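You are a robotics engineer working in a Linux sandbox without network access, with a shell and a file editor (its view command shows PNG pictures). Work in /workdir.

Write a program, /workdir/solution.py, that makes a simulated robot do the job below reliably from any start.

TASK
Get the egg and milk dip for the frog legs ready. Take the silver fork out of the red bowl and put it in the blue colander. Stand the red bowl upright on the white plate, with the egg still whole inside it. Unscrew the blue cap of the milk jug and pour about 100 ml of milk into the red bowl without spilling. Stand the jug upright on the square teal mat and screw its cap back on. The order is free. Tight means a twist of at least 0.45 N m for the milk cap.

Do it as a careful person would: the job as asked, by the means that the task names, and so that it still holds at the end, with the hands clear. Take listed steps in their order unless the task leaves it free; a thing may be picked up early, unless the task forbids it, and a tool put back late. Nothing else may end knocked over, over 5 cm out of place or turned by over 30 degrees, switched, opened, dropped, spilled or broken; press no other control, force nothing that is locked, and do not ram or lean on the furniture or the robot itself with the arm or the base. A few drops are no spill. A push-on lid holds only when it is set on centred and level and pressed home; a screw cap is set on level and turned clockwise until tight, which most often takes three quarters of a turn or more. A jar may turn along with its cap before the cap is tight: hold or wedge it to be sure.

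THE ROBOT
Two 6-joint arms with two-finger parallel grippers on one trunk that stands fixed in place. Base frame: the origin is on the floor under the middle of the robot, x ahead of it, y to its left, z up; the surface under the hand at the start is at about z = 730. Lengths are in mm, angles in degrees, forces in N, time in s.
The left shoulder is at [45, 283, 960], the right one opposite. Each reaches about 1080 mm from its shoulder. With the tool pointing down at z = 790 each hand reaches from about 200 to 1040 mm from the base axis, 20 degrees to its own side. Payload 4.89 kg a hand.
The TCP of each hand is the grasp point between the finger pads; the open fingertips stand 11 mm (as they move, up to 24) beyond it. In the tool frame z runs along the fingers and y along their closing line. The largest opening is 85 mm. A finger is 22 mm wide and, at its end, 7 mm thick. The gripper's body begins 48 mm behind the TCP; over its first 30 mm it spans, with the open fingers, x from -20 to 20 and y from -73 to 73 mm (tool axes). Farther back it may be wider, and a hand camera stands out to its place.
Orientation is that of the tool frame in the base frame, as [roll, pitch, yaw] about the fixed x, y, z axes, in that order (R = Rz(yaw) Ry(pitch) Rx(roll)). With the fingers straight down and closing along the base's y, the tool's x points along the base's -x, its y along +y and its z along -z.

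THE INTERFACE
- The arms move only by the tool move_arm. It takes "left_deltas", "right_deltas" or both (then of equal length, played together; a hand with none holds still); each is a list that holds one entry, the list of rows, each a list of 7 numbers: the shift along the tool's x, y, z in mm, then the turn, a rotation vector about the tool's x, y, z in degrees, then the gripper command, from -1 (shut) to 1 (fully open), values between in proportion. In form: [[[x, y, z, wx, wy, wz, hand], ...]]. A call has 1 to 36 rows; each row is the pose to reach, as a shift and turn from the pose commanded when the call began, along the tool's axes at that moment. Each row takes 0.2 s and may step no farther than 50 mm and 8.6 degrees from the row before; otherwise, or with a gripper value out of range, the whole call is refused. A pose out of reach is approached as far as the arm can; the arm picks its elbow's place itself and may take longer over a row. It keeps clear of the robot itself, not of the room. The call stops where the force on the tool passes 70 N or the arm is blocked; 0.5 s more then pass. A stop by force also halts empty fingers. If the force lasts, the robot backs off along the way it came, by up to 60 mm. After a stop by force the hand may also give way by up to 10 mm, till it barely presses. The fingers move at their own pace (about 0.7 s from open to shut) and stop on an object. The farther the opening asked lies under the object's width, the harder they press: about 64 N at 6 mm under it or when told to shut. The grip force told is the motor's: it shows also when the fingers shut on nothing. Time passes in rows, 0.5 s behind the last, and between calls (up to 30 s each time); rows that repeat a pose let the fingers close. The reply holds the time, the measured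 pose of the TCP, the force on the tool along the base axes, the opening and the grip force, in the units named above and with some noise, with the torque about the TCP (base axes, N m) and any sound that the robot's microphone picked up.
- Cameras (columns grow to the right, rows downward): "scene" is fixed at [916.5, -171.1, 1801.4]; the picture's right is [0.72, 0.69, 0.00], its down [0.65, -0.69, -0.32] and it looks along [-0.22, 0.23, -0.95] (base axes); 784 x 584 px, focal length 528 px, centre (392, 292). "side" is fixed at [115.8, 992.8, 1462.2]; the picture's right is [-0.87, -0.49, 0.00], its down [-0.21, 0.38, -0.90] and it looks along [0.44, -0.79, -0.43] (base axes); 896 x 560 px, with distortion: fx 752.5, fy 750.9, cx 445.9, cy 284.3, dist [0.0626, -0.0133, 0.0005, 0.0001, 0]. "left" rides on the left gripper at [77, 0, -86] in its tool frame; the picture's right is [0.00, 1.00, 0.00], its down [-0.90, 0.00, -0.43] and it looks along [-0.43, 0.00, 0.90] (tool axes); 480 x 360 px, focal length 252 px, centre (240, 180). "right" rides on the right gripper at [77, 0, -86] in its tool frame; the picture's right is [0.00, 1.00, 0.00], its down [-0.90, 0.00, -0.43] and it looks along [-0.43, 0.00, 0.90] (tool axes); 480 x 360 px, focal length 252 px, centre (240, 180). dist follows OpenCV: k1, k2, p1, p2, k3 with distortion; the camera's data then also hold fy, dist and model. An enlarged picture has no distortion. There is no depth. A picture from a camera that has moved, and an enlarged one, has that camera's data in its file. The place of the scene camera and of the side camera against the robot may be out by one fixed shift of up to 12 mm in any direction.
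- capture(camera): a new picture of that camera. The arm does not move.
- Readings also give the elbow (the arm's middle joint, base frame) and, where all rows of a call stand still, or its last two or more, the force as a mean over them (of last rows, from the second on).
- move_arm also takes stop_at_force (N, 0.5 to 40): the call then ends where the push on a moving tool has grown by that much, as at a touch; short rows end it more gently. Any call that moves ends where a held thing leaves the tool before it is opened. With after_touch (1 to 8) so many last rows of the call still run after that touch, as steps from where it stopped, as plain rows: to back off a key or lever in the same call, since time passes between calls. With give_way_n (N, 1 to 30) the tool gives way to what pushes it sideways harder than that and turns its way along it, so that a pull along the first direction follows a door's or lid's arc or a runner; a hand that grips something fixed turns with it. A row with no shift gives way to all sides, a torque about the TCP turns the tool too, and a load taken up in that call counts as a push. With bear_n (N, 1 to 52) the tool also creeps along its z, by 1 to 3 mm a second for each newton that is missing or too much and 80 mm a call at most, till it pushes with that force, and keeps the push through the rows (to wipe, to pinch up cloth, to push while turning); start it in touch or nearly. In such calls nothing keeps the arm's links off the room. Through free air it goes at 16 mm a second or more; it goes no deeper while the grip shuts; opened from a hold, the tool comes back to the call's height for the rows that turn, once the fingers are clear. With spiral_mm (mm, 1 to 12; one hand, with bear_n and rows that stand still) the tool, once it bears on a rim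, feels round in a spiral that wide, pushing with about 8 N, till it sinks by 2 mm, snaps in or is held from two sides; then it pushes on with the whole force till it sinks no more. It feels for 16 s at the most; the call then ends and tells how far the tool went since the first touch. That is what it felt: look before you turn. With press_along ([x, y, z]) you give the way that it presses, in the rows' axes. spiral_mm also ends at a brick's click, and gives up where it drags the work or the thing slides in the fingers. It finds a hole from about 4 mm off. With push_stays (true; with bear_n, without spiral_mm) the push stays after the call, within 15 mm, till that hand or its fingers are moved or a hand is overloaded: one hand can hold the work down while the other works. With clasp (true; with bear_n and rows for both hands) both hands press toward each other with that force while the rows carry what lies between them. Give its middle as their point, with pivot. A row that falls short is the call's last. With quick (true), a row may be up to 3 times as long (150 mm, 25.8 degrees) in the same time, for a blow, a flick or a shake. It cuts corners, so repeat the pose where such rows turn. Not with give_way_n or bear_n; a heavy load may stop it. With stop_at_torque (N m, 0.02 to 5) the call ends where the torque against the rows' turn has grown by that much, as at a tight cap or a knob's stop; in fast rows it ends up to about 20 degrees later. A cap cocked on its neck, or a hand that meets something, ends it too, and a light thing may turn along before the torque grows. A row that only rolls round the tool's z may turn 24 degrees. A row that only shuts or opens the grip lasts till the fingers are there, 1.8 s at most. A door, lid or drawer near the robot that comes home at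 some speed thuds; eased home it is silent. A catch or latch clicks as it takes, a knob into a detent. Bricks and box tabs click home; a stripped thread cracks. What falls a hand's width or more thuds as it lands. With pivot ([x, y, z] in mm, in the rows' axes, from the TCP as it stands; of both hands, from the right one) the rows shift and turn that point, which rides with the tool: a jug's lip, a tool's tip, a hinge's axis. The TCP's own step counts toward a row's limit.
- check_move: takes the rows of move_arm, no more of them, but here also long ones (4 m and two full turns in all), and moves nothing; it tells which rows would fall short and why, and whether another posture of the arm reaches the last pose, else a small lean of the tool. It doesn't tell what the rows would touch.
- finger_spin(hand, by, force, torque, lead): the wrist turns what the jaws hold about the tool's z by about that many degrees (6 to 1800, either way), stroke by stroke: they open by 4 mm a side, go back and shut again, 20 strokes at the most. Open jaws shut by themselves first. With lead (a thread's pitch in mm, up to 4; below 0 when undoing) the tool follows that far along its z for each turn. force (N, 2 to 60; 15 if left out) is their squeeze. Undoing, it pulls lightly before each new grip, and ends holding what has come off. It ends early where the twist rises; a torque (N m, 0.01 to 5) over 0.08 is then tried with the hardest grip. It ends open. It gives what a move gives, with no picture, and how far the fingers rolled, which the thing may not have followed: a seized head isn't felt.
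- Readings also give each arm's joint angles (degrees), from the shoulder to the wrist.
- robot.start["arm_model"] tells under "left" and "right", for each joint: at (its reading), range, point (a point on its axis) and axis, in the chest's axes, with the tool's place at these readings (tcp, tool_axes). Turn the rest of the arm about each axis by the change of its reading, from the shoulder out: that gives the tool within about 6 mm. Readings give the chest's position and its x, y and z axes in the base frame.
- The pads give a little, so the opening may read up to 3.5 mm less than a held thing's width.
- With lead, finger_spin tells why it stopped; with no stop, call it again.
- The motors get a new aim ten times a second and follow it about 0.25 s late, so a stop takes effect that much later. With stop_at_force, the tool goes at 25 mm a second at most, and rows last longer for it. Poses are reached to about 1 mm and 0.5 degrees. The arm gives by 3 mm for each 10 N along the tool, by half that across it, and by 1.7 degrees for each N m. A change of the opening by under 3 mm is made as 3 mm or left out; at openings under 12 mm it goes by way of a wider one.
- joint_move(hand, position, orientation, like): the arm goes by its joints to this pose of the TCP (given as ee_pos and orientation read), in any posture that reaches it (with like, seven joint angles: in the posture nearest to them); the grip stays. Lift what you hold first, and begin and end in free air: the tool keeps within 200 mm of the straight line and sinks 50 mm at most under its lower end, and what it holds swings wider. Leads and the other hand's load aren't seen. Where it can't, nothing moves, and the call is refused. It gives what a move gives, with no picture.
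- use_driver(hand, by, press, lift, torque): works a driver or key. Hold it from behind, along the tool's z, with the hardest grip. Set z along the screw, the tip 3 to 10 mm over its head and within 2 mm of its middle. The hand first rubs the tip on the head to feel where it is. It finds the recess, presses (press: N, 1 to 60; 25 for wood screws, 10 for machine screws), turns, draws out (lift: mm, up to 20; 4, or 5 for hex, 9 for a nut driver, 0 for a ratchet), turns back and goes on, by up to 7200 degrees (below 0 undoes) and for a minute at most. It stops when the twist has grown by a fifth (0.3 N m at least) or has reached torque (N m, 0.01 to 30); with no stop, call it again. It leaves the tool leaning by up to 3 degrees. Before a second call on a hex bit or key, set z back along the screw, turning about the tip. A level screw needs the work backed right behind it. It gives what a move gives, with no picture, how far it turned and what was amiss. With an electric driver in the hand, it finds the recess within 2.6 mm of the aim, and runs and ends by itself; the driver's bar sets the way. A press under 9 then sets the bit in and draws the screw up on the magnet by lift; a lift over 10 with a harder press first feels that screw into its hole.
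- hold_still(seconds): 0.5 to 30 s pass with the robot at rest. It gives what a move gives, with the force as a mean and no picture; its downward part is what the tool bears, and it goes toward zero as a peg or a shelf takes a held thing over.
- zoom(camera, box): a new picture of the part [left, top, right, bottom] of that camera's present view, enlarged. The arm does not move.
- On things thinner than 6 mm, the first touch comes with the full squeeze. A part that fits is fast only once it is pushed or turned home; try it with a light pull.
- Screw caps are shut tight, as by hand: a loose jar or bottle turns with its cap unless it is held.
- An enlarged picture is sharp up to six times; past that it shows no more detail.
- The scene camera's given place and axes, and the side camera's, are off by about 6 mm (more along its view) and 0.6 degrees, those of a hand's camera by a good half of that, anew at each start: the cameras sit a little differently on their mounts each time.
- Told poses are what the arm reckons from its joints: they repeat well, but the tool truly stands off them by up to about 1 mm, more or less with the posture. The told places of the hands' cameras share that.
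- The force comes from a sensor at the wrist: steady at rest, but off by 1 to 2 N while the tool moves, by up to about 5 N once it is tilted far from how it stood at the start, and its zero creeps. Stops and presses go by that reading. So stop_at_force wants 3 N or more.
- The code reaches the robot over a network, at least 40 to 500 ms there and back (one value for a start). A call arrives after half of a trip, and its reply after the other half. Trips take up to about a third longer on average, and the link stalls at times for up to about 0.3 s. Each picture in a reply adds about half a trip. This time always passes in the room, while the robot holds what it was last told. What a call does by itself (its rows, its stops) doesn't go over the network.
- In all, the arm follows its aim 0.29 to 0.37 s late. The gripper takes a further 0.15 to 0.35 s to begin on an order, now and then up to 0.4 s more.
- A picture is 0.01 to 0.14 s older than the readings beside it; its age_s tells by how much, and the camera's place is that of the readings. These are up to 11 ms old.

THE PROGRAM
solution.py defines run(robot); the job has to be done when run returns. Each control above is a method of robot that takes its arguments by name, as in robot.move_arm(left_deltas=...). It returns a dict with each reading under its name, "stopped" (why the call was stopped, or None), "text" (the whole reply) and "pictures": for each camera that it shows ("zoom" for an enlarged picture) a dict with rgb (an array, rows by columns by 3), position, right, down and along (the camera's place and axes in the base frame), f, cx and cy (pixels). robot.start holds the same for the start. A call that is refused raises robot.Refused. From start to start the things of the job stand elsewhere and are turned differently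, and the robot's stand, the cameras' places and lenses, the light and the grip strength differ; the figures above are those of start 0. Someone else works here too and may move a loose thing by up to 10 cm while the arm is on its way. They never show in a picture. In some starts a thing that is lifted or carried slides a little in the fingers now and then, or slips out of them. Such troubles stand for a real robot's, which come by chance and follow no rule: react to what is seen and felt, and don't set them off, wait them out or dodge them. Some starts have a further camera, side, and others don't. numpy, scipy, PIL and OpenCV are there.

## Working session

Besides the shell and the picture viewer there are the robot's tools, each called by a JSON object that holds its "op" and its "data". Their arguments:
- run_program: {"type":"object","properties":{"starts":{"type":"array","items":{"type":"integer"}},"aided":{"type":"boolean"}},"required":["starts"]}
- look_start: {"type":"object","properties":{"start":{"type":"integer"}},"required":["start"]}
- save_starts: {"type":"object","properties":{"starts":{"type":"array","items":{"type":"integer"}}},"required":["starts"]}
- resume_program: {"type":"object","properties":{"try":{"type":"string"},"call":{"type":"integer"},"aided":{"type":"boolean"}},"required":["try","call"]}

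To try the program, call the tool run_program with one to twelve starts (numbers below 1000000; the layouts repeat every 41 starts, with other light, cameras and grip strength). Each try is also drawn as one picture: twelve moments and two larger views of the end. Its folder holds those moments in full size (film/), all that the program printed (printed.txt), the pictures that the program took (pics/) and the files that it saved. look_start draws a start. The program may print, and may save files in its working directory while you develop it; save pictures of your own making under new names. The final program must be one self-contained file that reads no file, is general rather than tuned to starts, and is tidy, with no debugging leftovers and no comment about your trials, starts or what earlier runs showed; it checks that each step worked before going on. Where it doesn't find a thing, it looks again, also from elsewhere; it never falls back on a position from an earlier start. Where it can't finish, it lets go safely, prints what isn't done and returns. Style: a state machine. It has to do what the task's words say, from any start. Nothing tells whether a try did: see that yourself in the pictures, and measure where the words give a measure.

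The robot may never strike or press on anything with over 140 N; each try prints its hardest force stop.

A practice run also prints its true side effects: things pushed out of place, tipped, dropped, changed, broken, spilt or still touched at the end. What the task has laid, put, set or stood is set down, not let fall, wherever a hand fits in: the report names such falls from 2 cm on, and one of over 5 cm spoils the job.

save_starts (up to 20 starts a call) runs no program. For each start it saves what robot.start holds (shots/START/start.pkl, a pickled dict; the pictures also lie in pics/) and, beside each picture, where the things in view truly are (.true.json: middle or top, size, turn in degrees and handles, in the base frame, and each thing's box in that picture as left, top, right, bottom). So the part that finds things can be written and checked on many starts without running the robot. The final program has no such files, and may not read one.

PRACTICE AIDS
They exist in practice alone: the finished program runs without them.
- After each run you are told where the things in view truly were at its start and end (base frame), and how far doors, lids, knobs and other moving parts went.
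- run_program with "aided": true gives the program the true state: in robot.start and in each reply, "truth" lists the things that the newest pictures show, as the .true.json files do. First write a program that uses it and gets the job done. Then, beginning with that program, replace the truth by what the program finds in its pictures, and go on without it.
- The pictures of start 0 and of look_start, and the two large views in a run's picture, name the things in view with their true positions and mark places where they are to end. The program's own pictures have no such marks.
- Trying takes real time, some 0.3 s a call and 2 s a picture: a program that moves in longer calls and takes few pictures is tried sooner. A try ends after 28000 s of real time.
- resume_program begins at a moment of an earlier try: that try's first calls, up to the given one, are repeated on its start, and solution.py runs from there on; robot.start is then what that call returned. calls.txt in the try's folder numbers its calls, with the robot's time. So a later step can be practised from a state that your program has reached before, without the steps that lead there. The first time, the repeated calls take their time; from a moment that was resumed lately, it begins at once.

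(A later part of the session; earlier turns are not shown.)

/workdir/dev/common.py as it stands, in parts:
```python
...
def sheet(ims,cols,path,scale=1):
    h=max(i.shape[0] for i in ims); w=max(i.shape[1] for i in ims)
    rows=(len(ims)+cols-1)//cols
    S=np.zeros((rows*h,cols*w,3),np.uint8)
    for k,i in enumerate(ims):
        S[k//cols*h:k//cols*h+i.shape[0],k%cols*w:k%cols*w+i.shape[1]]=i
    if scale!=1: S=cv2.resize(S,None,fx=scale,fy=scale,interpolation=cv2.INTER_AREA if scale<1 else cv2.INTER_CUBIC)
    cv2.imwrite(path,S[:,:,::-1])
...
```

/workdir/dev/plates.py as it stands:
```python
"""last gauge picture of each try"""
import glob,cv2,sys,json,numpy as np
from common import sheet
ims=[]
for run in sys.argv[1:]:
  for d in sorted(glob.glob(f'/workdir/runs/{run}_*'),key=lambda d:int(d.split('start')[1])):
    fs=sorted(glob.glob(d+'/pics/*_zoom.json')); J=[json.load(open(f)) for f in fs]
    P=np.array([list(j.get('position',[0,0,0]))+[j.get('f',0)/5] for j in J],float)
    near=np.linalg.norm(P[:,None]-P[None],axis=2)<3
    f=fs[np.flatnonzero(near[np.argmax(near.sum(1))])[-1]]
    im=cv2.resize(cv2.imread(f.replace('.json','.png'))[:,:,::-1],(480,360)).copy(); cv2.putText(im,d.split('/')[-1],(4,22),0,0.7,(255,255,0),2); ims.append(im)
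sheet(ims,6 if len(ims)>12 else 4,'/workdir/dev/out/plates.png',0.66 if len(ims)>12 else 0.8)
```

{"op": "run_program", "data": {"starts": [114,115,116,117,118,119,120,121,122,124,125,126]}}

```text
start 114: the program ran to its end; ended at 521 s after 251 calls; force stops 0; side effects: none; picture: runs/050_start114/film.png
truly, at the start (base frame, mm): fork middle [944.0, -345.0, 877.0], turned 85.0 degrees; colander middle [920.0, -59.0, 780.0], turned -90.0 degrees; red bowl middle [957.0, -370.0, 861.0], turned -90.0 degrees; dinner plate middle [517.0, -192.0, 742.0], turned 153.0 degrees; milk jug middle [956.0, 132.0, 854.0], turned -66.0 degrees; silicone trivet middle [423.0, 81.0, 732.0], turned -175.0 degrees
truly, at the end (base frame, mm): fork middle [912.0, -60.0, 763.0], turned -164.0 degrees; colander middle [919.0, -59.0, 780.0], turned -90.0 degrees; red bowl middle [516.0, -191.0, 775.0], turned -93.0 degrees; dinner plate middle [517.0, -192.0, 742.0], turned 153.0 degrees; milk jug middle [427.0, 77.0, 858.0], turned -83.0 degrees; silicone trivet middle [423.0, 80.0, 732.0], turned -175.0 degrees; tongs middle [385.0, -515.0, 745.0], turned -90.0 degrees
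truly, parts that move: dial turns from 0 (shut) to 355 (open) degrees: 0 at the start, 0 to 0 on the way, 0 at the end; kitchen scale tare button slides from 0 (shut) to 2 (open) mm: -0 at the start, -0 to -0 on the way, -0 at the end; heat knob turns from 0 (shut) to 240 (open) degrees: 0 at the start, 0 to 0 on the way, 0 at the end
Poured about 92 ml.
The dip is ready.

start 115: the program ran to its end; ended at 547 s after 258 calls; force stops 0; side effects: none; picture: runs/050_start115/film.png
truly, at the start (base frame, mm): fork middle [845.0, -245.0, 877.0], turned 85.0 degrees; colander middle [820.0, 41.0, 780.0], turned -90.0 degrees; red bowl middle [857.0, -270.0, 861.0], turned -90.0 degrees; dinner plate middle [433.0, -5.0, 742.0], turned -3.0 degrees; milk jug middle [856.0, 232.0, 854.0], turned -66.0 degrees; silicone trivet middle [683.0, 275.0, 732.0], turned -173.0 degrees; milk cap middle [856.0, 232.0, 973.0], turned -66.0 degrees; dial middle [510.0, 400.0, 778.0], turned to 0.0 degrees (shut 0.0, open 355.0)
truly, at the end (base frame, mm): fork middle [813.0, 38.0, 762.0], turned -165.0 degrees; colander middle [818.0, 40.0, 780.0], turned -89.0 degrees; red bowl middle [432.0, -6.0, 775.0], turned -90.0 degrees; dinner plate middle [433.0, -5.0, 742.0], turned -3.0 degrees; milk jug middle [682.0, 271.0, 858.0], turned -96.0 degrees; silicone trivet middle [683.0, 275.0, 732.0], turned -173.0 degrees; hot plate plug middle [500.0, -662.0, 812.0], turned -180.0 degrees; dial middle [510.0, 400.0, 778.0], turned to 0.0 degrees (shut 0.0, open 355.0); kitchen scale tare button middle [484.0, 515.0, 749.0], slid to -0.0 (shut 0.0, open 2.0); tongs middle [285.0, -415.0, 745.0], turned -90.0 degrees; milk cap middle [682.0, 271.0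, 977.0], turned 164.0 degrees
truly, parts that move: dial turns from 0 (shut) to 355 (open) degrees: 0 at the start, 0 to 0 on the way, 0 at the end; kitchen scale tare button slides from 0 (shut) to 2 (open) mm: -0 at the start, -0 to -0 on the way, -0 at the end; heat knob turns from 0 (shut) to 240 (open) degrees: 0 at the start, 0 to 0 on the way, 0 at the end
Poured about 98 ml.
The dip is ready.

start 116: the program ran to its end; ended at 567 s after 272 calls; force stops 0; side effects: none; picture: runs/050_start116/film.png
truly, at the start (base frame, mm): fork middle [844.0, -245.0, 877.0], turned 85.0 degrees; colander middle [820.0, 41.0, 780.0], turned -90.0 degrees; red bowl middle [857.0, -270.0, 861.0], turned -90.0 degrees; dinner plate middle [474.0, -305.0, 742.0], turned -88.0 degrees; milk jug middle [856.0, 232.0, 854.0], turned -66.0 degrees; silicone trivet middle [432.0, 128.0, 732.0], turned -93.0 degrees
truly, at the end (base frame, mm): fork middle [805.0, 41.0, 763.0], turned -166.0 degrees; colander middle [818.0, 41.0, 780.0], turned -90.0 degrees; red bowl middle [474.0, -305.0, 775.0], turned -89.0 degrees; dinner plate middle [474.0, -305.0, 742.0], turned -88.0 degrees; milk jug middle [436.0, 123.0, 858.0], turned -82.0 degrees; silicone trivet middle [431.0, 128.0, 732.0], turned -93.0 degrees; hot plate plug middle [500.0, -662.0, 812.0], turned 180.0 degrees; dial middle [510.0, 400.0, 778.0], turned to 0.0 degrees (shut 0.0, open 355.0); kitchen scale tare button middle [484.0, 515.0, 749.0], slid to -0.0 (shut 0.0, open 2.0); milk cap middle [436.0, 123.0, 977.0], turned -167.0 degrees; tongs middle [285.0, -415.0, 745.0], turned -90.0 degrees
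truly, parts that move: dial turns from 0 (shut) to 355 (open) degrees: 0 at the start, 0 to 0 on the way, 0 at the end; kitchen scale tare button slides from 0 (shut) to 2 (open) mm: -0 at the start, -0 to -0 on the way, -0 at the end; heat knob turns from 0 (shut) to 240 (open) degrees: 0 at the start, 0 to 0 on the way, 0 at the end
POUR: the milk jug slipped out of the fingers
Poured about 92 ml.
The dip is ready.

start 117: the program ran to its end; ended at 518 s after 268 calls; force stops 0; side effects: none; picture: runs/050_start117/film.png
truly, at the start (base frame, mm): fork middle [894.0, -195.0, 877.0], turned 85.0 degrees; colander middle [870.0, 91.0, 780.0], turned -90.0 degrees; red bowl middle [907.0, -220.0, 861.0], turned -90.0 degrees; dinner plate middle [447.0, 18.0, 742.0], turned 73.0 degrees; milk jug middle [906.0, 282.0, 854.0], turned -66.0 degrees; silicone trivet middle [439.0, 230.0, 732.0], turned 175.0 degrees; milk cap middle [906.0, 282.0, 973.0], turned -66.0 degrees; heat knob middle [635.0, -390.0, 772.0], turned to 0.0 degrees (shut 0.0, open 240.0); dial middle [560.0, 450.0, 778.0], turned to 0.0 degrees (shut 0.0, open 355.0); cast iron skillet middle [907.0, -179.0, 844.0], turned 73.0 degrees; kitchen timer middle [560.0, 450.0, 747.0], turned -90.0 degrees; hot plate middle [820.0, -275.0, 774.0], turned -90.0 degrees
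truly, at the end (base frame, mm): fork middle [862.0, 89.0, 763.0], turned -163.0 degrees; colander middle [869.0, 91.0, 780.0], turned -90.0 degrees; red bowl middle [447.0, 18.0, 775.0], turned -87.0 degrees; dinner plate middle [447.0, 18.0, 742.0], turned 73.0 degrees; milk jug middle [445.0, 236.0, 858.0], turned -74.0 degrees; silicone trivet middle [439.0, 229.0, 732.0], turned 175.0 degrees; milk cap middle [445.0, 236.0, 977.0], turned -163.0 degrees; hot plate plug middle [550.0, -612.0, 812.0], turned 180.0 degrees; dial middle [560.0, 450.0, 778.0], turned to 0.0 degrees (shut 0.0, open 355.0)
truly, parts that move: heat knob turns from 0 (shut) to 240 (open) degrees: 0 at the start, 0 to 0 on the way, 0 at the end; dial turns from 0 (shut) to 355 (open) degrees: 0 at the start, 0 to 0 on the way, 0 at the end; kitchen scale tare button slides from 0 (shut) to 2 (open) mm: -0 at the start, -0 to -0 on the way, -0 at the end
Poured about 94 ml.
The dip is ready.

start 118: the program ran to its end; ended at 587 s after 250 calls; force stops 0; side effects: none; picture: runs/050_start118/film.png
truly, at the start (base frame, mm): fork middle [944.0, -345.0, 877.0], turned 85.0 degrees; colander middle [920.0, -59.0, 780.0], turned -90.0 degrees; red bowl middle [957.0, -370.0, 861.0], turned -90.0 degrees; dinner plate middle [569.0, -243.0, 742.0], turned -170.0 degrees; milk jug middle [956.0, 132.0, 854.0], turned -66.0 degrees; silicone trivet middle [605.0, 19.0, 732.0], turned -105.0 degrees; dial middle [610.0, 300.0, 778.0], turned to 0.0 degrees (shut 0.0, open 355.0); heat knob middle [685.0, -540.0, 772.0], turned to 0.0 degrees (shut 0.0, open 240.0); kitchen timer middle [610.0, 300.0, 747.0], turned -90.0 degrees; milk cap middle [956.0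, 132.0, 973.0], turned -66.0 degrees; tongs middle [385.0, -515.0, 745.0], turned -90.0 degrees
truly, at the end (base frame, mm): fork middle [914.0, -62.0, 761.0], turned -165.0 degrees; colander middle [919.0, -61.0, 780.0], turned -89.0 degrees; red bowl middle [569.0, -244.0, 775.0], turned -94.0 degrees; dinner plate middle [569.0, -243.0, 742.0], turned -170.0 degrees; milk jug middle [608.0, 14.0, 858.0], turned -112.0 degrees; silicone trivet middle [605.0, 19.0, 732.0], turned -105.0 degrees; tongs middle [385.0, -515.0, 745.0], turned -90.0 degrees
truly, parts that move: dial turns from 0 (shut) to 355 (open) degrees: 0 at the start, 0 to 0 on the way, 0 at the end; heat knob turns from 0 (shut) to 240 (open) degrees: 0 at the start, 0 to 0 on the way, 0 at the end; kitchen scale tare button slides from 0 (shut) to 2 (open) mm: -0 at the start, -0 to -0 on the way, -0 at the end
Poured about 98 ml.
The dip is ready.

start 119: the program ran to its end; ended at 552 s after 246 calls; force stops 0; side effects: none; picture: runs/050_start119/film.png
truly, at the start (base frame, mm): fork middle [945.0, -145.0, 877.0], turned 85.0 degrees; colander middle [920.0, 141.0, 780.0], turned -90.0 degrees; red bowl middle [957.0, -170.0, 861.0], turned -90.0 degrees; dinner plate middle [464.0, 26.0, 742.0], turned 91.0 degrees; milk jug middle [956.0, 332.0, 854.0], turned -66.0 degrees; silicone trivet middle [636.0, 340.0, 732.0], turned 49.0 degrees; heat knob middle [685.0, -340.0, 772.0], turned to 0.0 degrees (shut 0.0, open 240.0); tongs middle [385.0, -315.0, 745.0], turned -90.0 degrees
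truly, at the end (base frame, mm): fork middle [914.0, 138.0, 761.0], turned -166.0 degrees; colander middle [919.0, 139.0, 780.0], turned -89.0 degrees; red bowl middle [464.0, 28.0, 775.0], turned -87.0 degrees; dinner plate middle [464.0, 26.0, 742.0], turned 91.0 degrees; milk jug middle [637.0, 335.0, 858.0], turned -99.0 degrees; silicone trivet middle [636.0, 340.0, 732.0], turned 49.0 degrees; milk cap middle [637.0, 335.0, 977.0], turned 167.0 degrees; hot plate plug middle [600.0, -562.0, 812.0], turned -180.0 degrees
truly, parts that move: heat knob turns from 0 (shut) to 240 (open) degrees: 0 at the start, 0 to 0 on the way, 0 at the end; dial turns from 0 (shut) to 355 (open) degrees: 0 at the start, 0 to 0 on the way, 0 at the end; kitchen scale tare button slides from 0 (shut) to 2 (open) mm: -0 at the start, -0 to -0 on the way, -0 at the end
Poured about 96 ml.
The dip is ready.

start 120: the program ran to its end; ended at 618 s after 249 calls; force stops 0; side effects: none; picture: runs/050_start120/film.png
truly, at the start (base frame, mm): fork middle [895.0, -195.0, 877.0], turned 85.0 degrees; colander middle [870.0, 91.0, 780.0], turned -90.0 degrees; red bowl middle [907.0, -220.0, 861.0], turned -90.0 degrees; dinner plate middle [497.0, -92.0, 742.0], turned 167.0 degrees; milk jug middle [906.0, 282.0, 854.0], turned -66.0 degrees; silicone trivet middle [360.0, 182.0, 732.0], turned 135.0 degrees
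truly, at the end (base frame, mm): fork middle [864.0, 91.0, 762.0], turned -164.0 degrees; colander middle [870.0, 91.0, 780.0], turned -90.0 degrees; red bowl middle [496.0, -91.0, 775.0], turned -87.0 degrees; dinner plate middle [497.0, -92.0, 742.0], turned 167.0 degrees; milk jug middle [363.0, 180.0, 858.0], turned -69.0 degrees; silicone trivet middle [360.0, 181.0, 732.0], turned 135.0 degrees; milk cap middle [363.0, 180.0, 977.0], turned -161.0 degrees; hot plate plug middle [550.0, -612.0, 812.0], turned -180.0 degrees; dial middle [560.0, 450.0, 778.0], turned to 0.0 degrees (shut 0.0, open 355.0)
truly, parts that move: dial turns from 0 (shut) to 355 (open) degrees: 0 at the start, 0 to 0 on the way, 0 at the end; kitchen scale tare button slides from 0 (shut) to 2 (open) mm: -0 at the start, -0 to -0 on the way, -0 at the end; heat knob turns from 0 (shut) to 240 (open) degrees: 0 at the start, 0 to 0 on the way, 0 at the end
Poured about 96 ml.
The dip is ready.

start 121: the program ran to its end; ended at 519 s after 244 calls; force stops 0; side effects: none; picture: runs/050_start121/film.png
truly, at the start (base frame, mm): fork middle [844.0, -245.0, 877.0], turned 85.0 degrees; colander middle [820.0, 41.0, 780.0], turned -90.0 degrees; red bowl middle [857.0, -270.0, 861.0], turned -90.0 degrees; dinner plate middle [364.0, -51.0, 742.0], turned -66.0 degrees; milk jug middle [856.0, 232.0, 854.0], turned -66.0 degrees; silicone trivet middle [633.0, 339.0, 732.0], turned -75.0 degrees; milk cap middle [856.0, 232.0, 973.0], turned -66.0 degrees; dial middle [510.0, 400.0, 778.0], turned to 0.0 degrees (shut 0.0, open 355.0); paper towel roll middle [838.0, 477.0, 880.0], turned -90.0 degrees; standing whisk middle [715.0, 534.0, 851.0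], turned -90.0 degrees; kitchen timer middle [510.0, 400.0, 747.0], turned -90.0 degrees; cayenne jar middle [1040.0, 210.0, 1005.0], turned -90.0 degrees; heat knob middle [585.0, -440.0, 772.0], turned to 0.0 degrees (shut 0.0, open 240.0); cast iron skillet middle [857.0, -229.0, 844.0], turned 73.0 degrees
truly, at the end (base frame, mm): fork middle [813.0, 40.0, 761.0], turned -165.0 degrees; colander middle [819.0, 40.0, 780.0], turned -89.0 degrees; red bowl middle [364.0, -52.0, 775.0], turned -69.0 degrees; dinner plate middle [364.0, -51.0, 742.0], turned -66.0 degrees; milk jug middle [634.0, 334.0, 858.0], turned -98.0 degrees; silicone trivet middle [633.0, 339.0, 732.0], turned -75.0 degrees; milk cap middle [634.0, 334.0, 977.0], turned 166.0 degrees; hot plate plug middle [500.0, -662.0, 812.0], turned 180.0 degrees; dial middle [510.0, 400.0, 778.0], turned to 0.0 degrees (shut 0.0, open 355.0); kitchen scale tare button middle [484.0, 515.0, 749.0], slid to -0.0 (shut 0.0, open 2.0); tongs middle [285.0, -415.0, 745.0], turned -90.0 degrees
truly, parts that move: dial turns from 0 (shut) to 355 (open) degrees: 0 at the start, 0 to 0 on the way, 0 at the end; heat knob turns from 0 (shut) to 240 (open) degrees: 0 at the start, 0 to 0 on the way, 0 at the end; kitchen scale tare button slides from 0 (shut) to 2 (open) mm: -0 at the start, -0 to -0 on the way, -0 at the end
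Poured about 92 ml.
The dip is ready.

start 122: the program ran to its end; ended at 569 s after 262 calls; force stops 0; side effects: none; picture: runs/050_start122/film.png
truly, at the start (base frame, mm): fork middle [844.0, -295.0, 877.0], turned 85.0 degrees; colander middle [820.0, -9.0, 780.0], turned -90.0 degrees; red bowl middle [857.0, -320.0, 861.0], turned -90.0 degrees; dinner plate middle [422.0, -125.0, 742.0], turned 61.0 degrees; milk jug middle [856.0, 182.0, 854.0], turned -66.0 degrees; silicone trivet middle [495.0, 213.0, 732.0], turned 157.0 degrees; dial middle [510.0, 350.0, 778.0], turned to 0.0 degrees (shut 0.0, open 355.0); milk cap middle [856.0, 182.0, 973.0], turned -66.0 degrees; kitchen timer middle [510.0, 350.0, 747.0], turned -90.0 degrees; standing whisk middle [715.0, 484.0, 851.0], turned -90.0 degrees; kitchen scale tare button middle [484.0, 465.0, 749.0], slid to -0.0 (shut 0.0, open 2.0)
truly, at the end (base frame, mm): fork middle [807.0, -13.0, 764.0], turned -165.0 degrees; colander middle [819.0, -11.0, 780.0], turned -89.0 degrees; red bowl middle [423.0, -125.0, 775.0], turned -92.0 degrees; dinner plate middle [422.0, -125.0, 742.0], turned 61.0 degrees; milk jug middle [499.0, 211.0, 858.0], turned -95.0 degrees; silicone trivet middle [495.0, 213.0, 732.0], turned 157.0 degrees; milk cap middle [499.0, 211.0, 977.0], turned 178.0 degrees; hot plate plug middle [500.0, -712.0, 812.0], turned 180.0 degrees; tongs middle [285.0, -465.0, 745.0], turned -90.0 degrees; kitchen scale tare button middle [484.0, 465.0, 749.0], slid to -0.0 (shut 0.0, open 2.0)
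truly, parts that move: dial turns from 0 (shut) to 355 (open) degrees: 0 at the start, 0 to 0 on the way, 0 at the end; kitchen scale tare button slides from 0 (shut) to 2 (open) mm: -0 at the start, -0 to -0 on the way, -0 at the end; heat knob turns from 0 (shut) to 240 (open) degrees: 0 at the start, 0 to 0 on the way, 0 at the end
Poured about 96 ml.
The dip is ready.

start 124: the program ran to its end; ended at 596 s after 291 calls; force stops 0; side effects: none; picture: runs/050_start124/film.png
truly, at the start (base frame, mm): fork middle [894.0, -295.0, 877.0], turned 85.0 degrees; colander middle [870.0, -9.0, 780.0], turned -90.0 degrees; red bowl middle [907.0, -320.0, 861.0], turned -90.0 degrees; dinner plate middle [416.0, 60.0, 742.0], turned -12.0 degrees; milk jug middle [906.0, 182.0, 854.0], turned -66.0 degrees; silicone trivet middle [662.0, 110.0, 732.0], turned -80.0 degrees; dial middle [560.0, 350.0, 778.0], turned to 0.0 degrees (shut 0.0, open 355.0); milk cap middle [906.0, 182.0, 973.0], turned -66.0 degrees
truly, at the end (base frame, mm): fork middle [862.0, -10.0, 762.0], turned -166.0 degrees; colander middle [868.0, -10.0, 780.0], turned -89.0 degrees; red bowl middle [416.0, 60.0, 775.0], turned -93.0 degrees; dinner plate middle [416.0, 60.0, 742.0], turned -12.0 degrees; milk jug middle [665.0, 107.0, 858.0], turned -106.0 degrees; silicone trivet middle [662.0, 110.0, 732.0], turned -80.0 degrees; tongs middle [335.0, -465.0, 745.0], turned -90.0 degrees; hot plate plug middle [550.0, -712.0, 812.0], turned 180.0 degrees
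truly, parts that move: dial turns from 0 (shut) to 355 (open) degrees: 0 at the start, 0 to 0 on the way, 0 at the end; kitchen scale tare button slides from 0 (shut) to 2 (open) mm: -0 at the start, -0 to -0 on the way, -0 at the end; heat knob turns from 0 (shut) to 240 (open) degrees: 0 at the start, 0 to 0 on the way, 0 at the end
STAND_JUG: the milk jug slipped out of the fingers
Poured about 100 ml.
RETURN_JUG: the jug doesn't stand on the middle of the mat
The dip is ready.

start 125: the program ran to its end; ended at 508 s after 260 calls; force stops 0; side effects: none; picture: runs/050_start125/film.png
truly, at the start (base frame, mm): fork middle [845.0, -195.0, 877.0], turned 85.0 degrees; colander middle [820.0, 91.0, 780.0], turned -90.0 degrees; red bowl middle [857.0, -220.0, 861.0], turned -90.0 degrees; dinner plate middle [360.0, 152.0, 742.0], turned -74.0 degrees; milk jug middle [856.0, 282.0, 854.0], turned -66.0 degrees; silicone trivet middle [576.0, 60.0, 732.0], turned -17.0 degrees; milk cap middle [856.0, 282.0, 973.0], turned -66.0 degrees; heat knob middle [585.0, -390.0, 772.0], turned to 0.0 degrees (shut 0.0, open 240.0); cast iron skillet middle [857.0, -179.0, 844.0], turned 73.0 degrees
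truly, at the end (base frame, mm): fork middle [814.0, 94.0, 761.0], turned -165.0 degrees; colander middle [818.0, 91.0, 780.0], turned -90.0 degrees; red bowl middle [361.0, 151.0, 775.0], turned -67.0 degrees; dinner plate middle [360.0, 152.0, 742.0], turned -74.0 degrees; milk jug middle [574.0, 57.0, 858.0], turned -105.0 degrees; silicone trivet middle [576.0, 60.0, 732.0], turned -17.0 degrees; hot plate plug middle [500.0, -612.0, 812.0], turned -180.0 degrees; dial middle [510.0, 450.0, 778.0], turned to 0.0 degrees (shut 0.0, open 355.0); kitchen scale tare button middle [484.0, 565.0, 749.0], slid to -0.0 (shut 0.0, open 2.0)
truly, parts that move: heat knob turns from 0 (shut) to 240 (open) degrees: 0 at the start, 0 to 0 on the way, 0 at the end; dial turns from 0 (shut) to 355 (open) degrees: 0 at the start, 0 to 0 on the way, 0 at the end; kitchen scale tare button slides from 0 (shut) to 2 (open) mm: -0 at the start, -0 to -0 on the way, -0 at the end
Poured about 93 ml.
The dip is ready.

start 126: the program ran to its end; ended at 579 s after 255 calls; force stops 0; side effects: none; picture: runs/050_start126/film.png
truly, at the start (base frame, mm): fork middle [945.0, -345.0, 877.0], turned 85.0 degrees; colander middle [920.0, -59.0, 780.0], turned -90.0 degrees; red bowl middle [957.0, -370.0, 861.0], turned -90.0 degrees; dinner plate middle [466.0, -193.0, 742.0], turned 53.0 degrees; milk jug middle [956.0, 132.0, 854.0], turned -66.0 degrees; silicone trivet middle [611.0, 33.0, 732.0], turned 171.0 degrees; dial middle [610.0, 300.0, 778.0], turned to 0.0 degrees (shut 0.0, open 355.0)
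truly, at the end (base frame, mm): fork middle [910.0, -61.0, 762.0], turned -165.0 degrees; colander middle [917.0, -61.0, 780.0], turned -89.0 degrees; red bowl middle [466.0, -192.0, 775.0], turned -94.0 degrees; dinner plate middle [466.0, -193.0, 742.0], turned 53.0 degrees; milk jug middle [610.0, 29.0, 858.0], turned -112.0 degrees; silicone trivet middle [610.0, 33.0, 732.0], turned 171.0 degrees; tongs middle [385.0, -515.0, 745.0], turned -90.0 degrees
truly, parts that move: dial turns from 0 (shut) to 355 (open) degrees: 0 at the start, 0 to 0 on the way, 0 at the end; kitchen scale tare button slides from 0 (shut) to 2 (open) mm: -0 at the start, -0 to -0 on the way, -0 at the end; heat knob turns from 0 (shut) to 240 (open) degrees: 0 at the start, 0 to 0 on the way, 0 at the end
Poured about 98 ml.
The dip is ready.
```

```bash
cd /workdir/dev; python3 plates.py 050; ls /workdir/runs/050_start114/film
```

```text
00_0s.png
01_14s.png
02_37s.png
03_59s.png
04_85s.png
05_108s.png
06_149s.png
07_191s.png
08_242s.png
09_332s.png
10_412s.png
11_521s.png
```

```bash
cd /workdir/dev; ls /workdir/runs/050_start116/pics/*.png | sed 's/.*\///' | tr '\n' ' '; echo; ls /workdir/runs/050_start116/film /workdir/runs/050_start124/film | tr '\n' ' '; python3 - <<'E'
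import glob,cv2,json,numpy as np
from common import sheet
ims=[]
for run in ('048','050'):
  for d in sorted(glob.glob(f'/workdir/runs/{run}_*'),key=lambda d:int(d.split('start')[1])):
    im=cv2.imread(sorted(glob.glob(d+'/film/*.png'))[-1])[:,:,::-1]
    h,w=im.shape[:2]
    im=cv2.resize(im[int(h*0.12):int(h*0.92),int(w*0.14):int(w*0.74)],(380,380),interpolation=cv2.INTER_AREA).copy()
    cv2.putText(im,d.split('start')[1],(4,22),0,0.7,(255,255,0),2); ims.append(im)
sheet(ims[12:],4,'/workdir/dev/out/ends50.png',1.0)
sheet(ims[:12],4,'/workdir/dev/out/ends48.png',1.0)
E
```

```text
000_left.png 000_right.png 000_scene.png 000_side.png 001_left.png 002_right.png 003_scene.png 007_scene.png 011_zoom.png 016_zoom.png 022_zoom.png 027_zoom.png 033_zoom.png 037_zoom.png 041_zoom.png 046_zoom.png 050_zoom.png 054_zoom.png 058_zoom.png 061_zoom.png 062_scene.png 064_zoom.png 065_zoom.png 069_zoom.png 076_zoom.png 083_zoom.png 084_zoom.png 090_zoom.png 096_zoom.png 100_zoom.png 101_zoom.png 106_zoom.png 112_zoom.png 117_zoom.png 124_zoom.png 125_zoom.png 130_zoom.png 131_zoom.png 133_zoom.png 139_zoom.png 143_zoom.png 151_zoom.png 153_zoom.png 154_zoom.png 155_zoom.png 157_zoom.png 162_zoom.png 164_zoom.png 174_zoom.png 177_zoom.png 183_scene.png 185_zoom.png 186_zoom.png 188_zoom.png 194_zoom.png 199_zoom.png 200_zoom.png 203_left.png 204_zoom.png 207_zoom.png 209_zoom.png 211_zoom.png 213_zoom.png 215_zoom.png 217_zoom.png 219_zoom.png 221_zoom.png 223_zoom.png 226_zoom.png 228_zoom.png 230_zoom.png 232_zoom.png 234_zoom.png 236_zoom.png 238_zoom.png 240_zoom.png 242_zoom.png 244_zoom.png 246_zoom.png 248_zoom.png 250_zoom.png 252_zoom.png 254_zoom.png 256_zoom.png 259_zoom.png 261_zoom.png 264_zoom.png 268_zoom.png 274_zoom.png 275_left.png 281_zoom.png 283_zoom.png 284_zoom.png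 285_zoom.png 287_zoom.png 292_zoom.png 294_zoom.png 307_zoom.png 311_zoom.png 312_zoom.png 313_zoom.png 314_zoom.png 
/workdir/runs/050_start116/film: 00_0s.png 01_14s.png 02_43s.png 03_66s.png 04_92s.png 05_110s.png 06_159s.png 07_203s.png 08_260s.png 09_350s.png 10_459s.png 11_567s.png  /workdir/runs/050_start124/film: 00_0s.png 01_14s.png 02_44s.png 03_73s.png 04_91s.png 05_129s.png 06_179s.png 07_228s.png 08_277s.png 09_384s.png 10_478s.png 11_596s.png 
```

View /workdir/dev/out/plates.png

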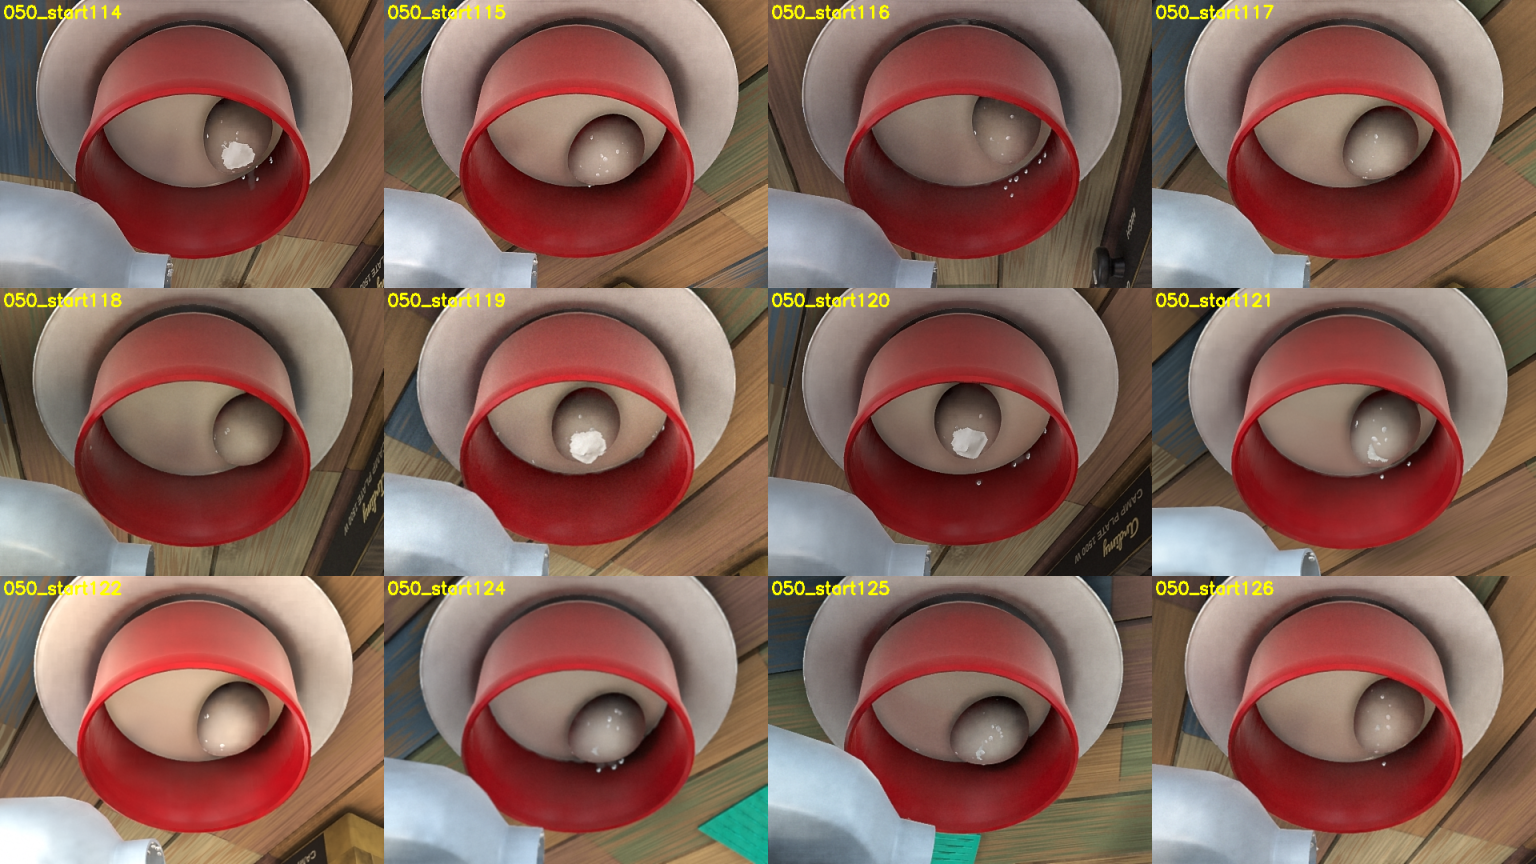

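View /workdir/dev/out/ends50.png

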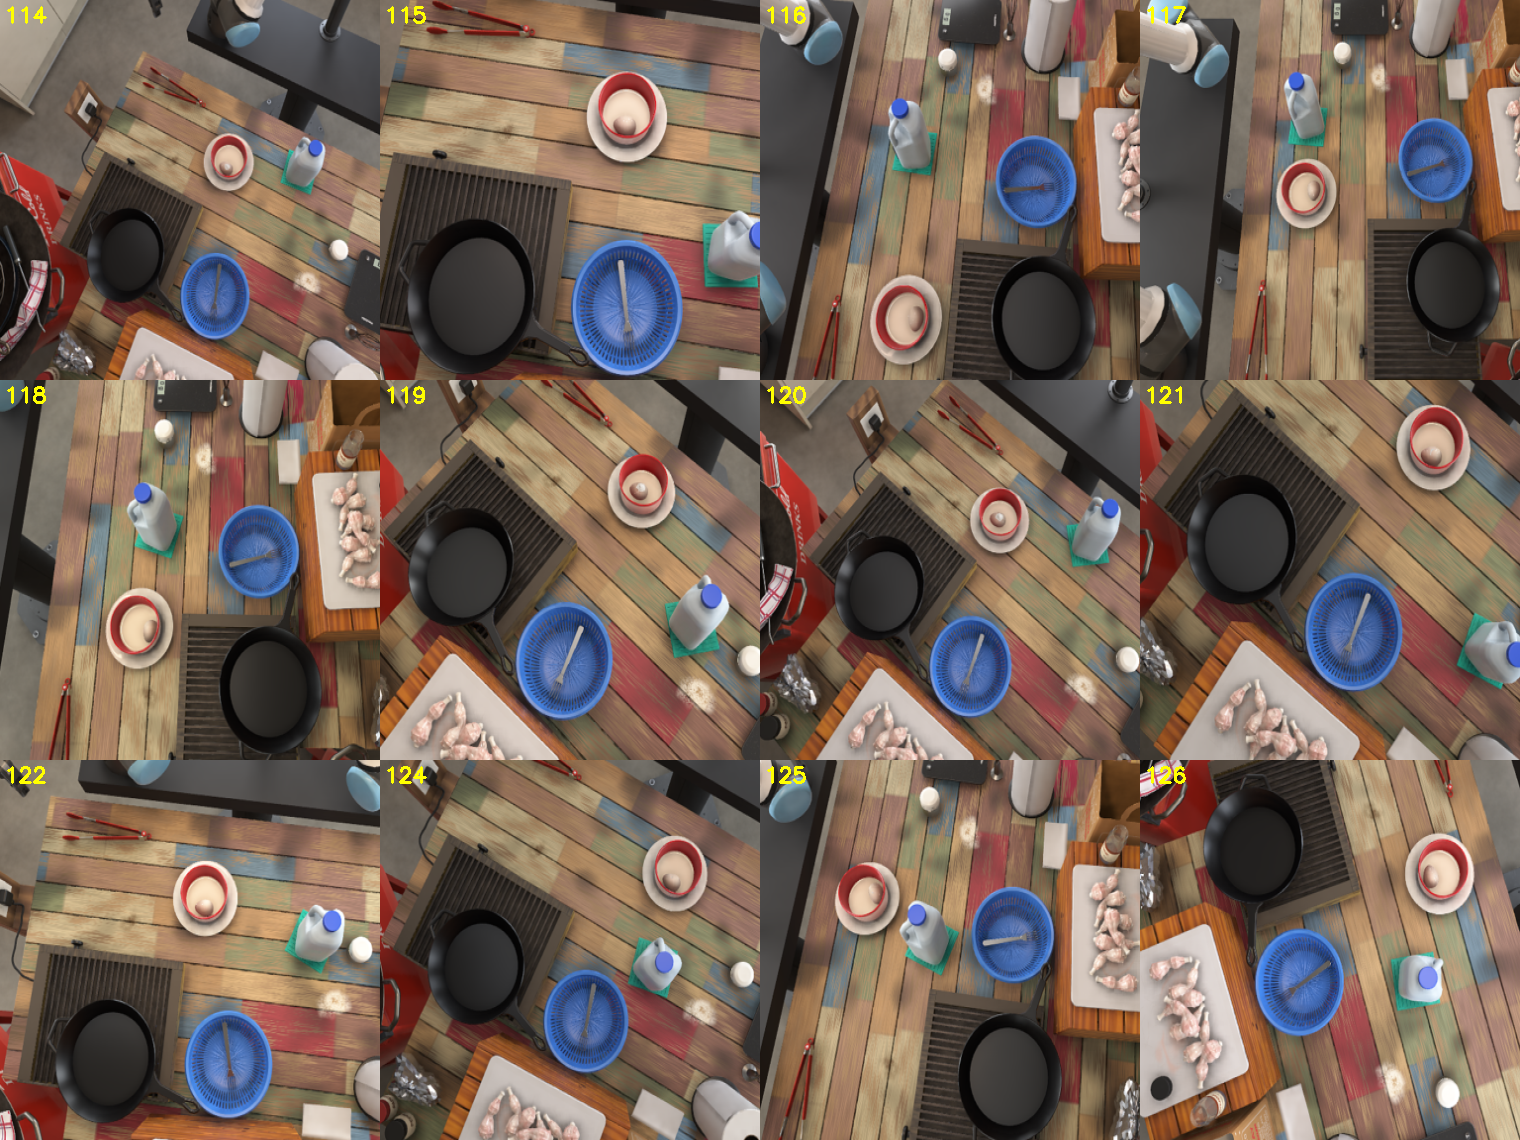

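```bash
cd /workdir/dev; python3 - <<'E'
import glob,cv2,json,numpy as np
from common import sheet
ims=[]
d='/workdir/runs/050_start116/pics/'
for n in ('164_zoom','174_zoom','177_zoom','183_scene','185_zoom','186_zoom','274_zoom','281_zoom'):
    im=cv2.resize(cv2.imread(d+n+'.png')[:,:,::-1],(400,300)).copy(); cv2.putText(im,'116 '+n,(4,22),0,0.6,(255,255,0),2); ims.append(im)
fs=[f for f in sorted(glob.glob('/workdir/runs/050_start124/pics/*.png')) if 122<=int(f.split('/')[-1][:3])<=150]
for f in fs[:8]:
    im=cv2.resize(cv2.imread(f)[:,:,::-1],(400,300)).copy(); cv2.putText(im,'124 '+f.split('/')[-1][:-4],(4,22),0,0.6,(255,255,0),2); ims.append(im)
sheet(ims,4,'/workdir/dev/out/slips.png',0.9)
E
cmp /workdir/solution.py /workdir/runs/050_start126/solution.py && cmp /workdir/solution.py /workdir/runs/048_start90/solution.py && echo "solution.py is the file of both batches"
```

```text
solution.py is the file of both batches
```

View /workdir/dev/out/slips.png

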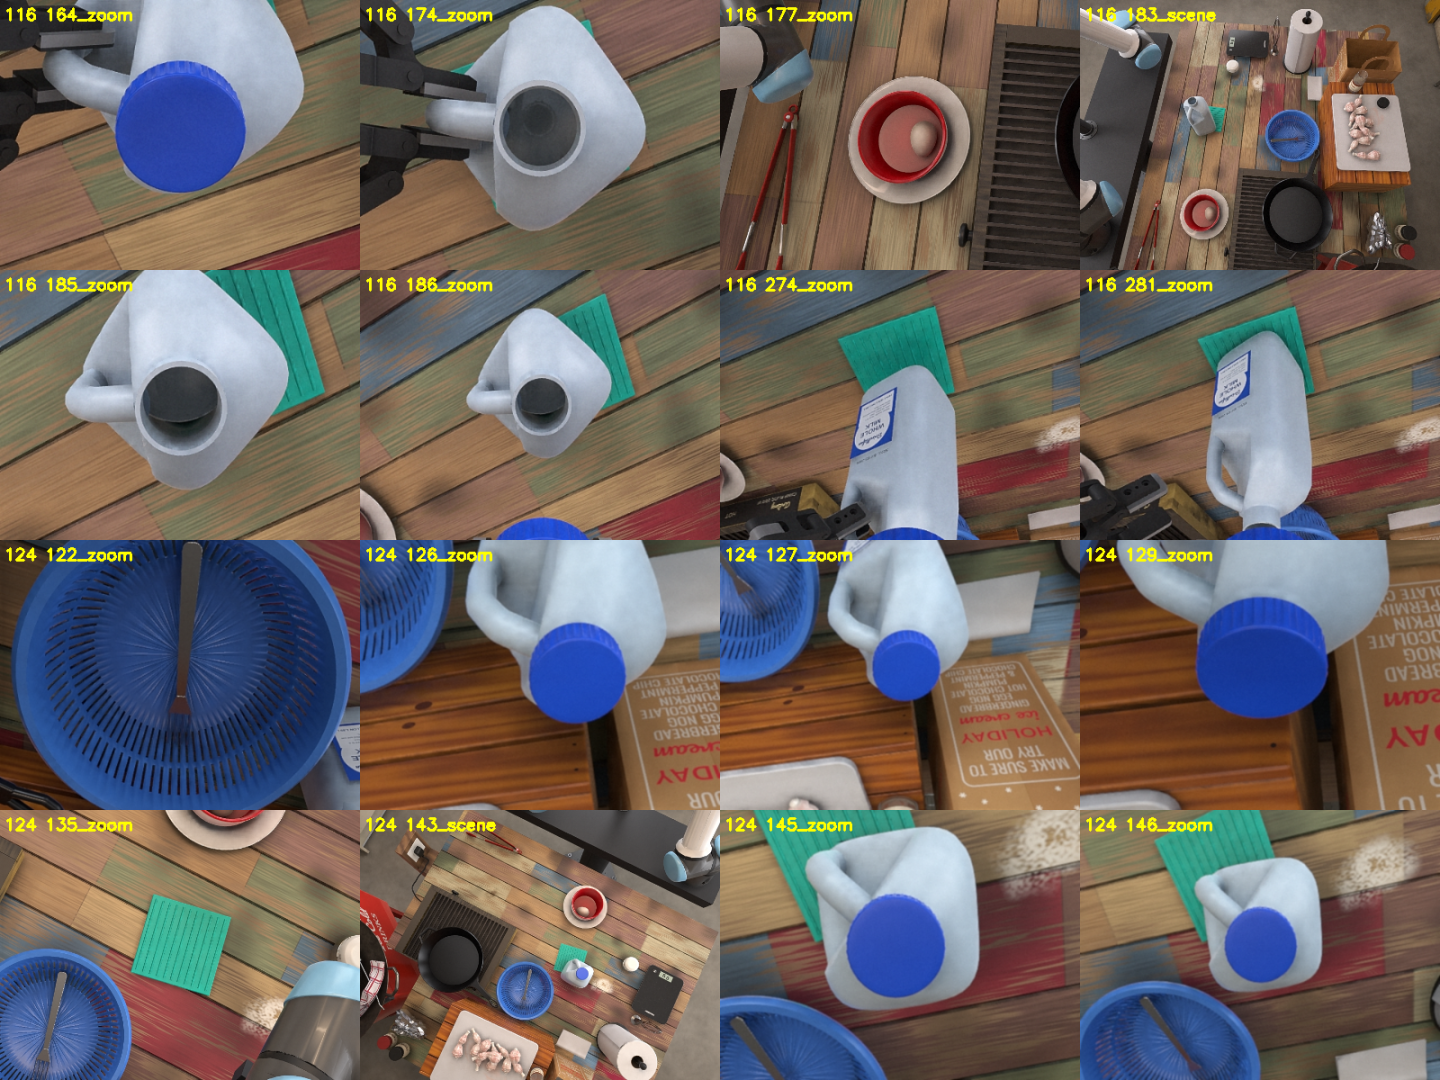

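View /workdir/dev/out/ends48.png

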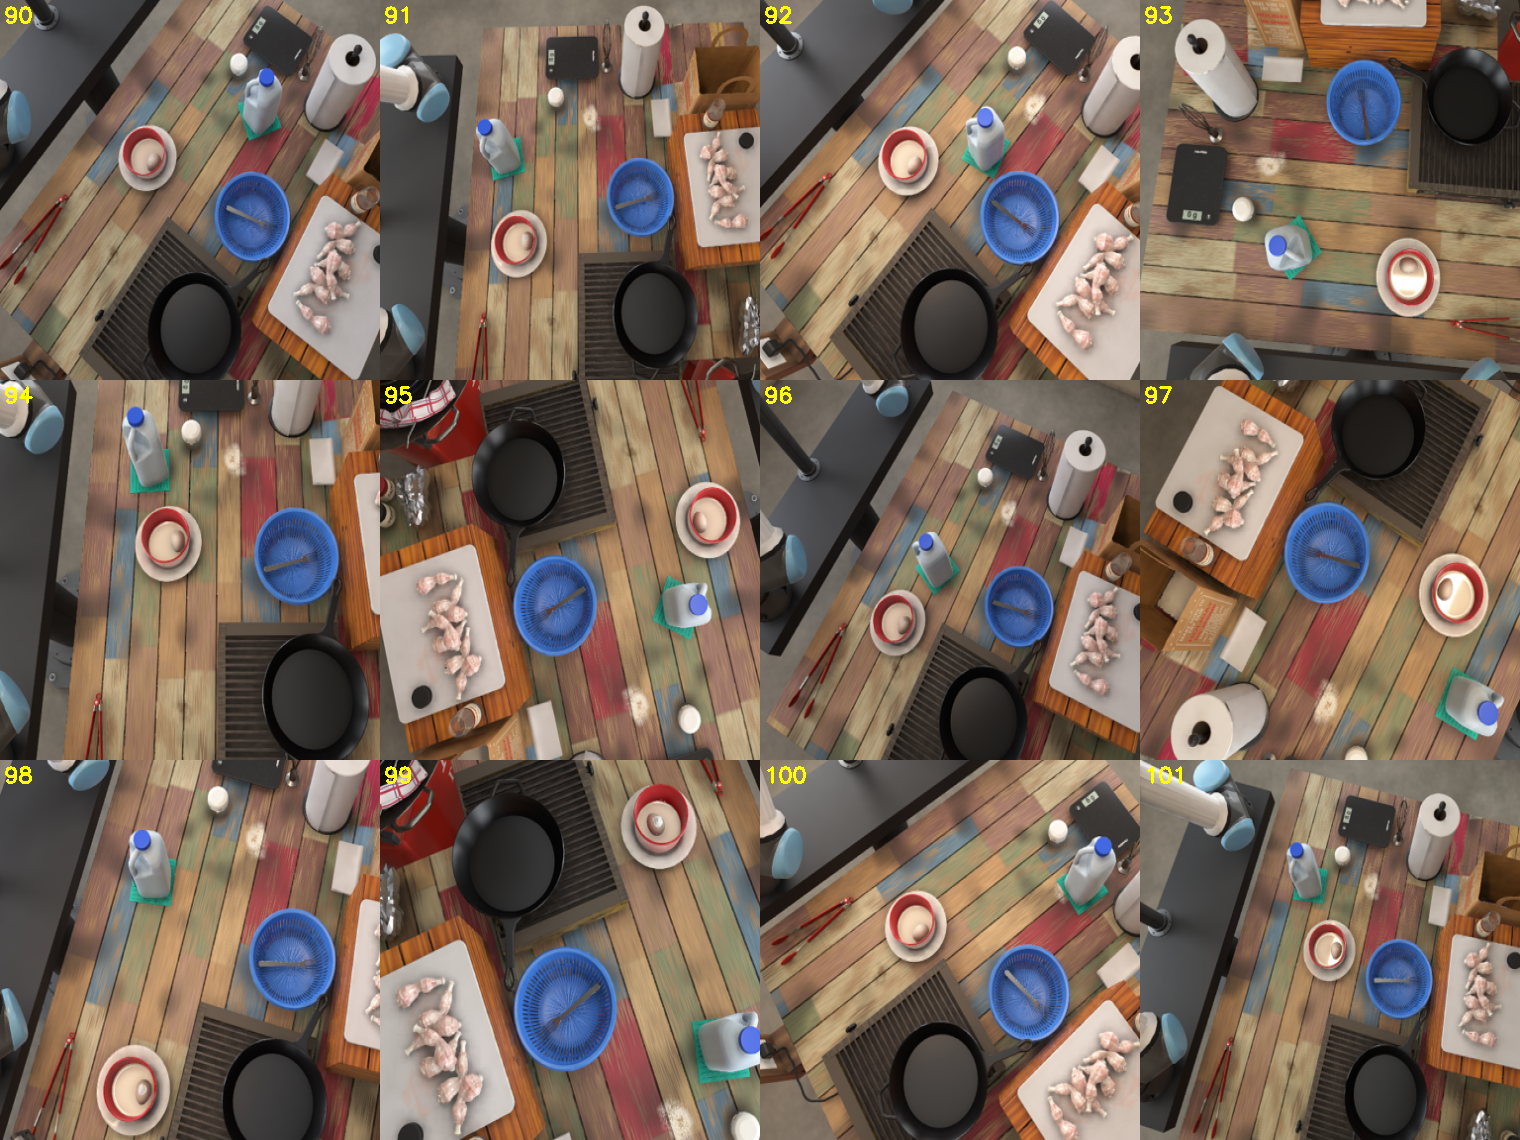

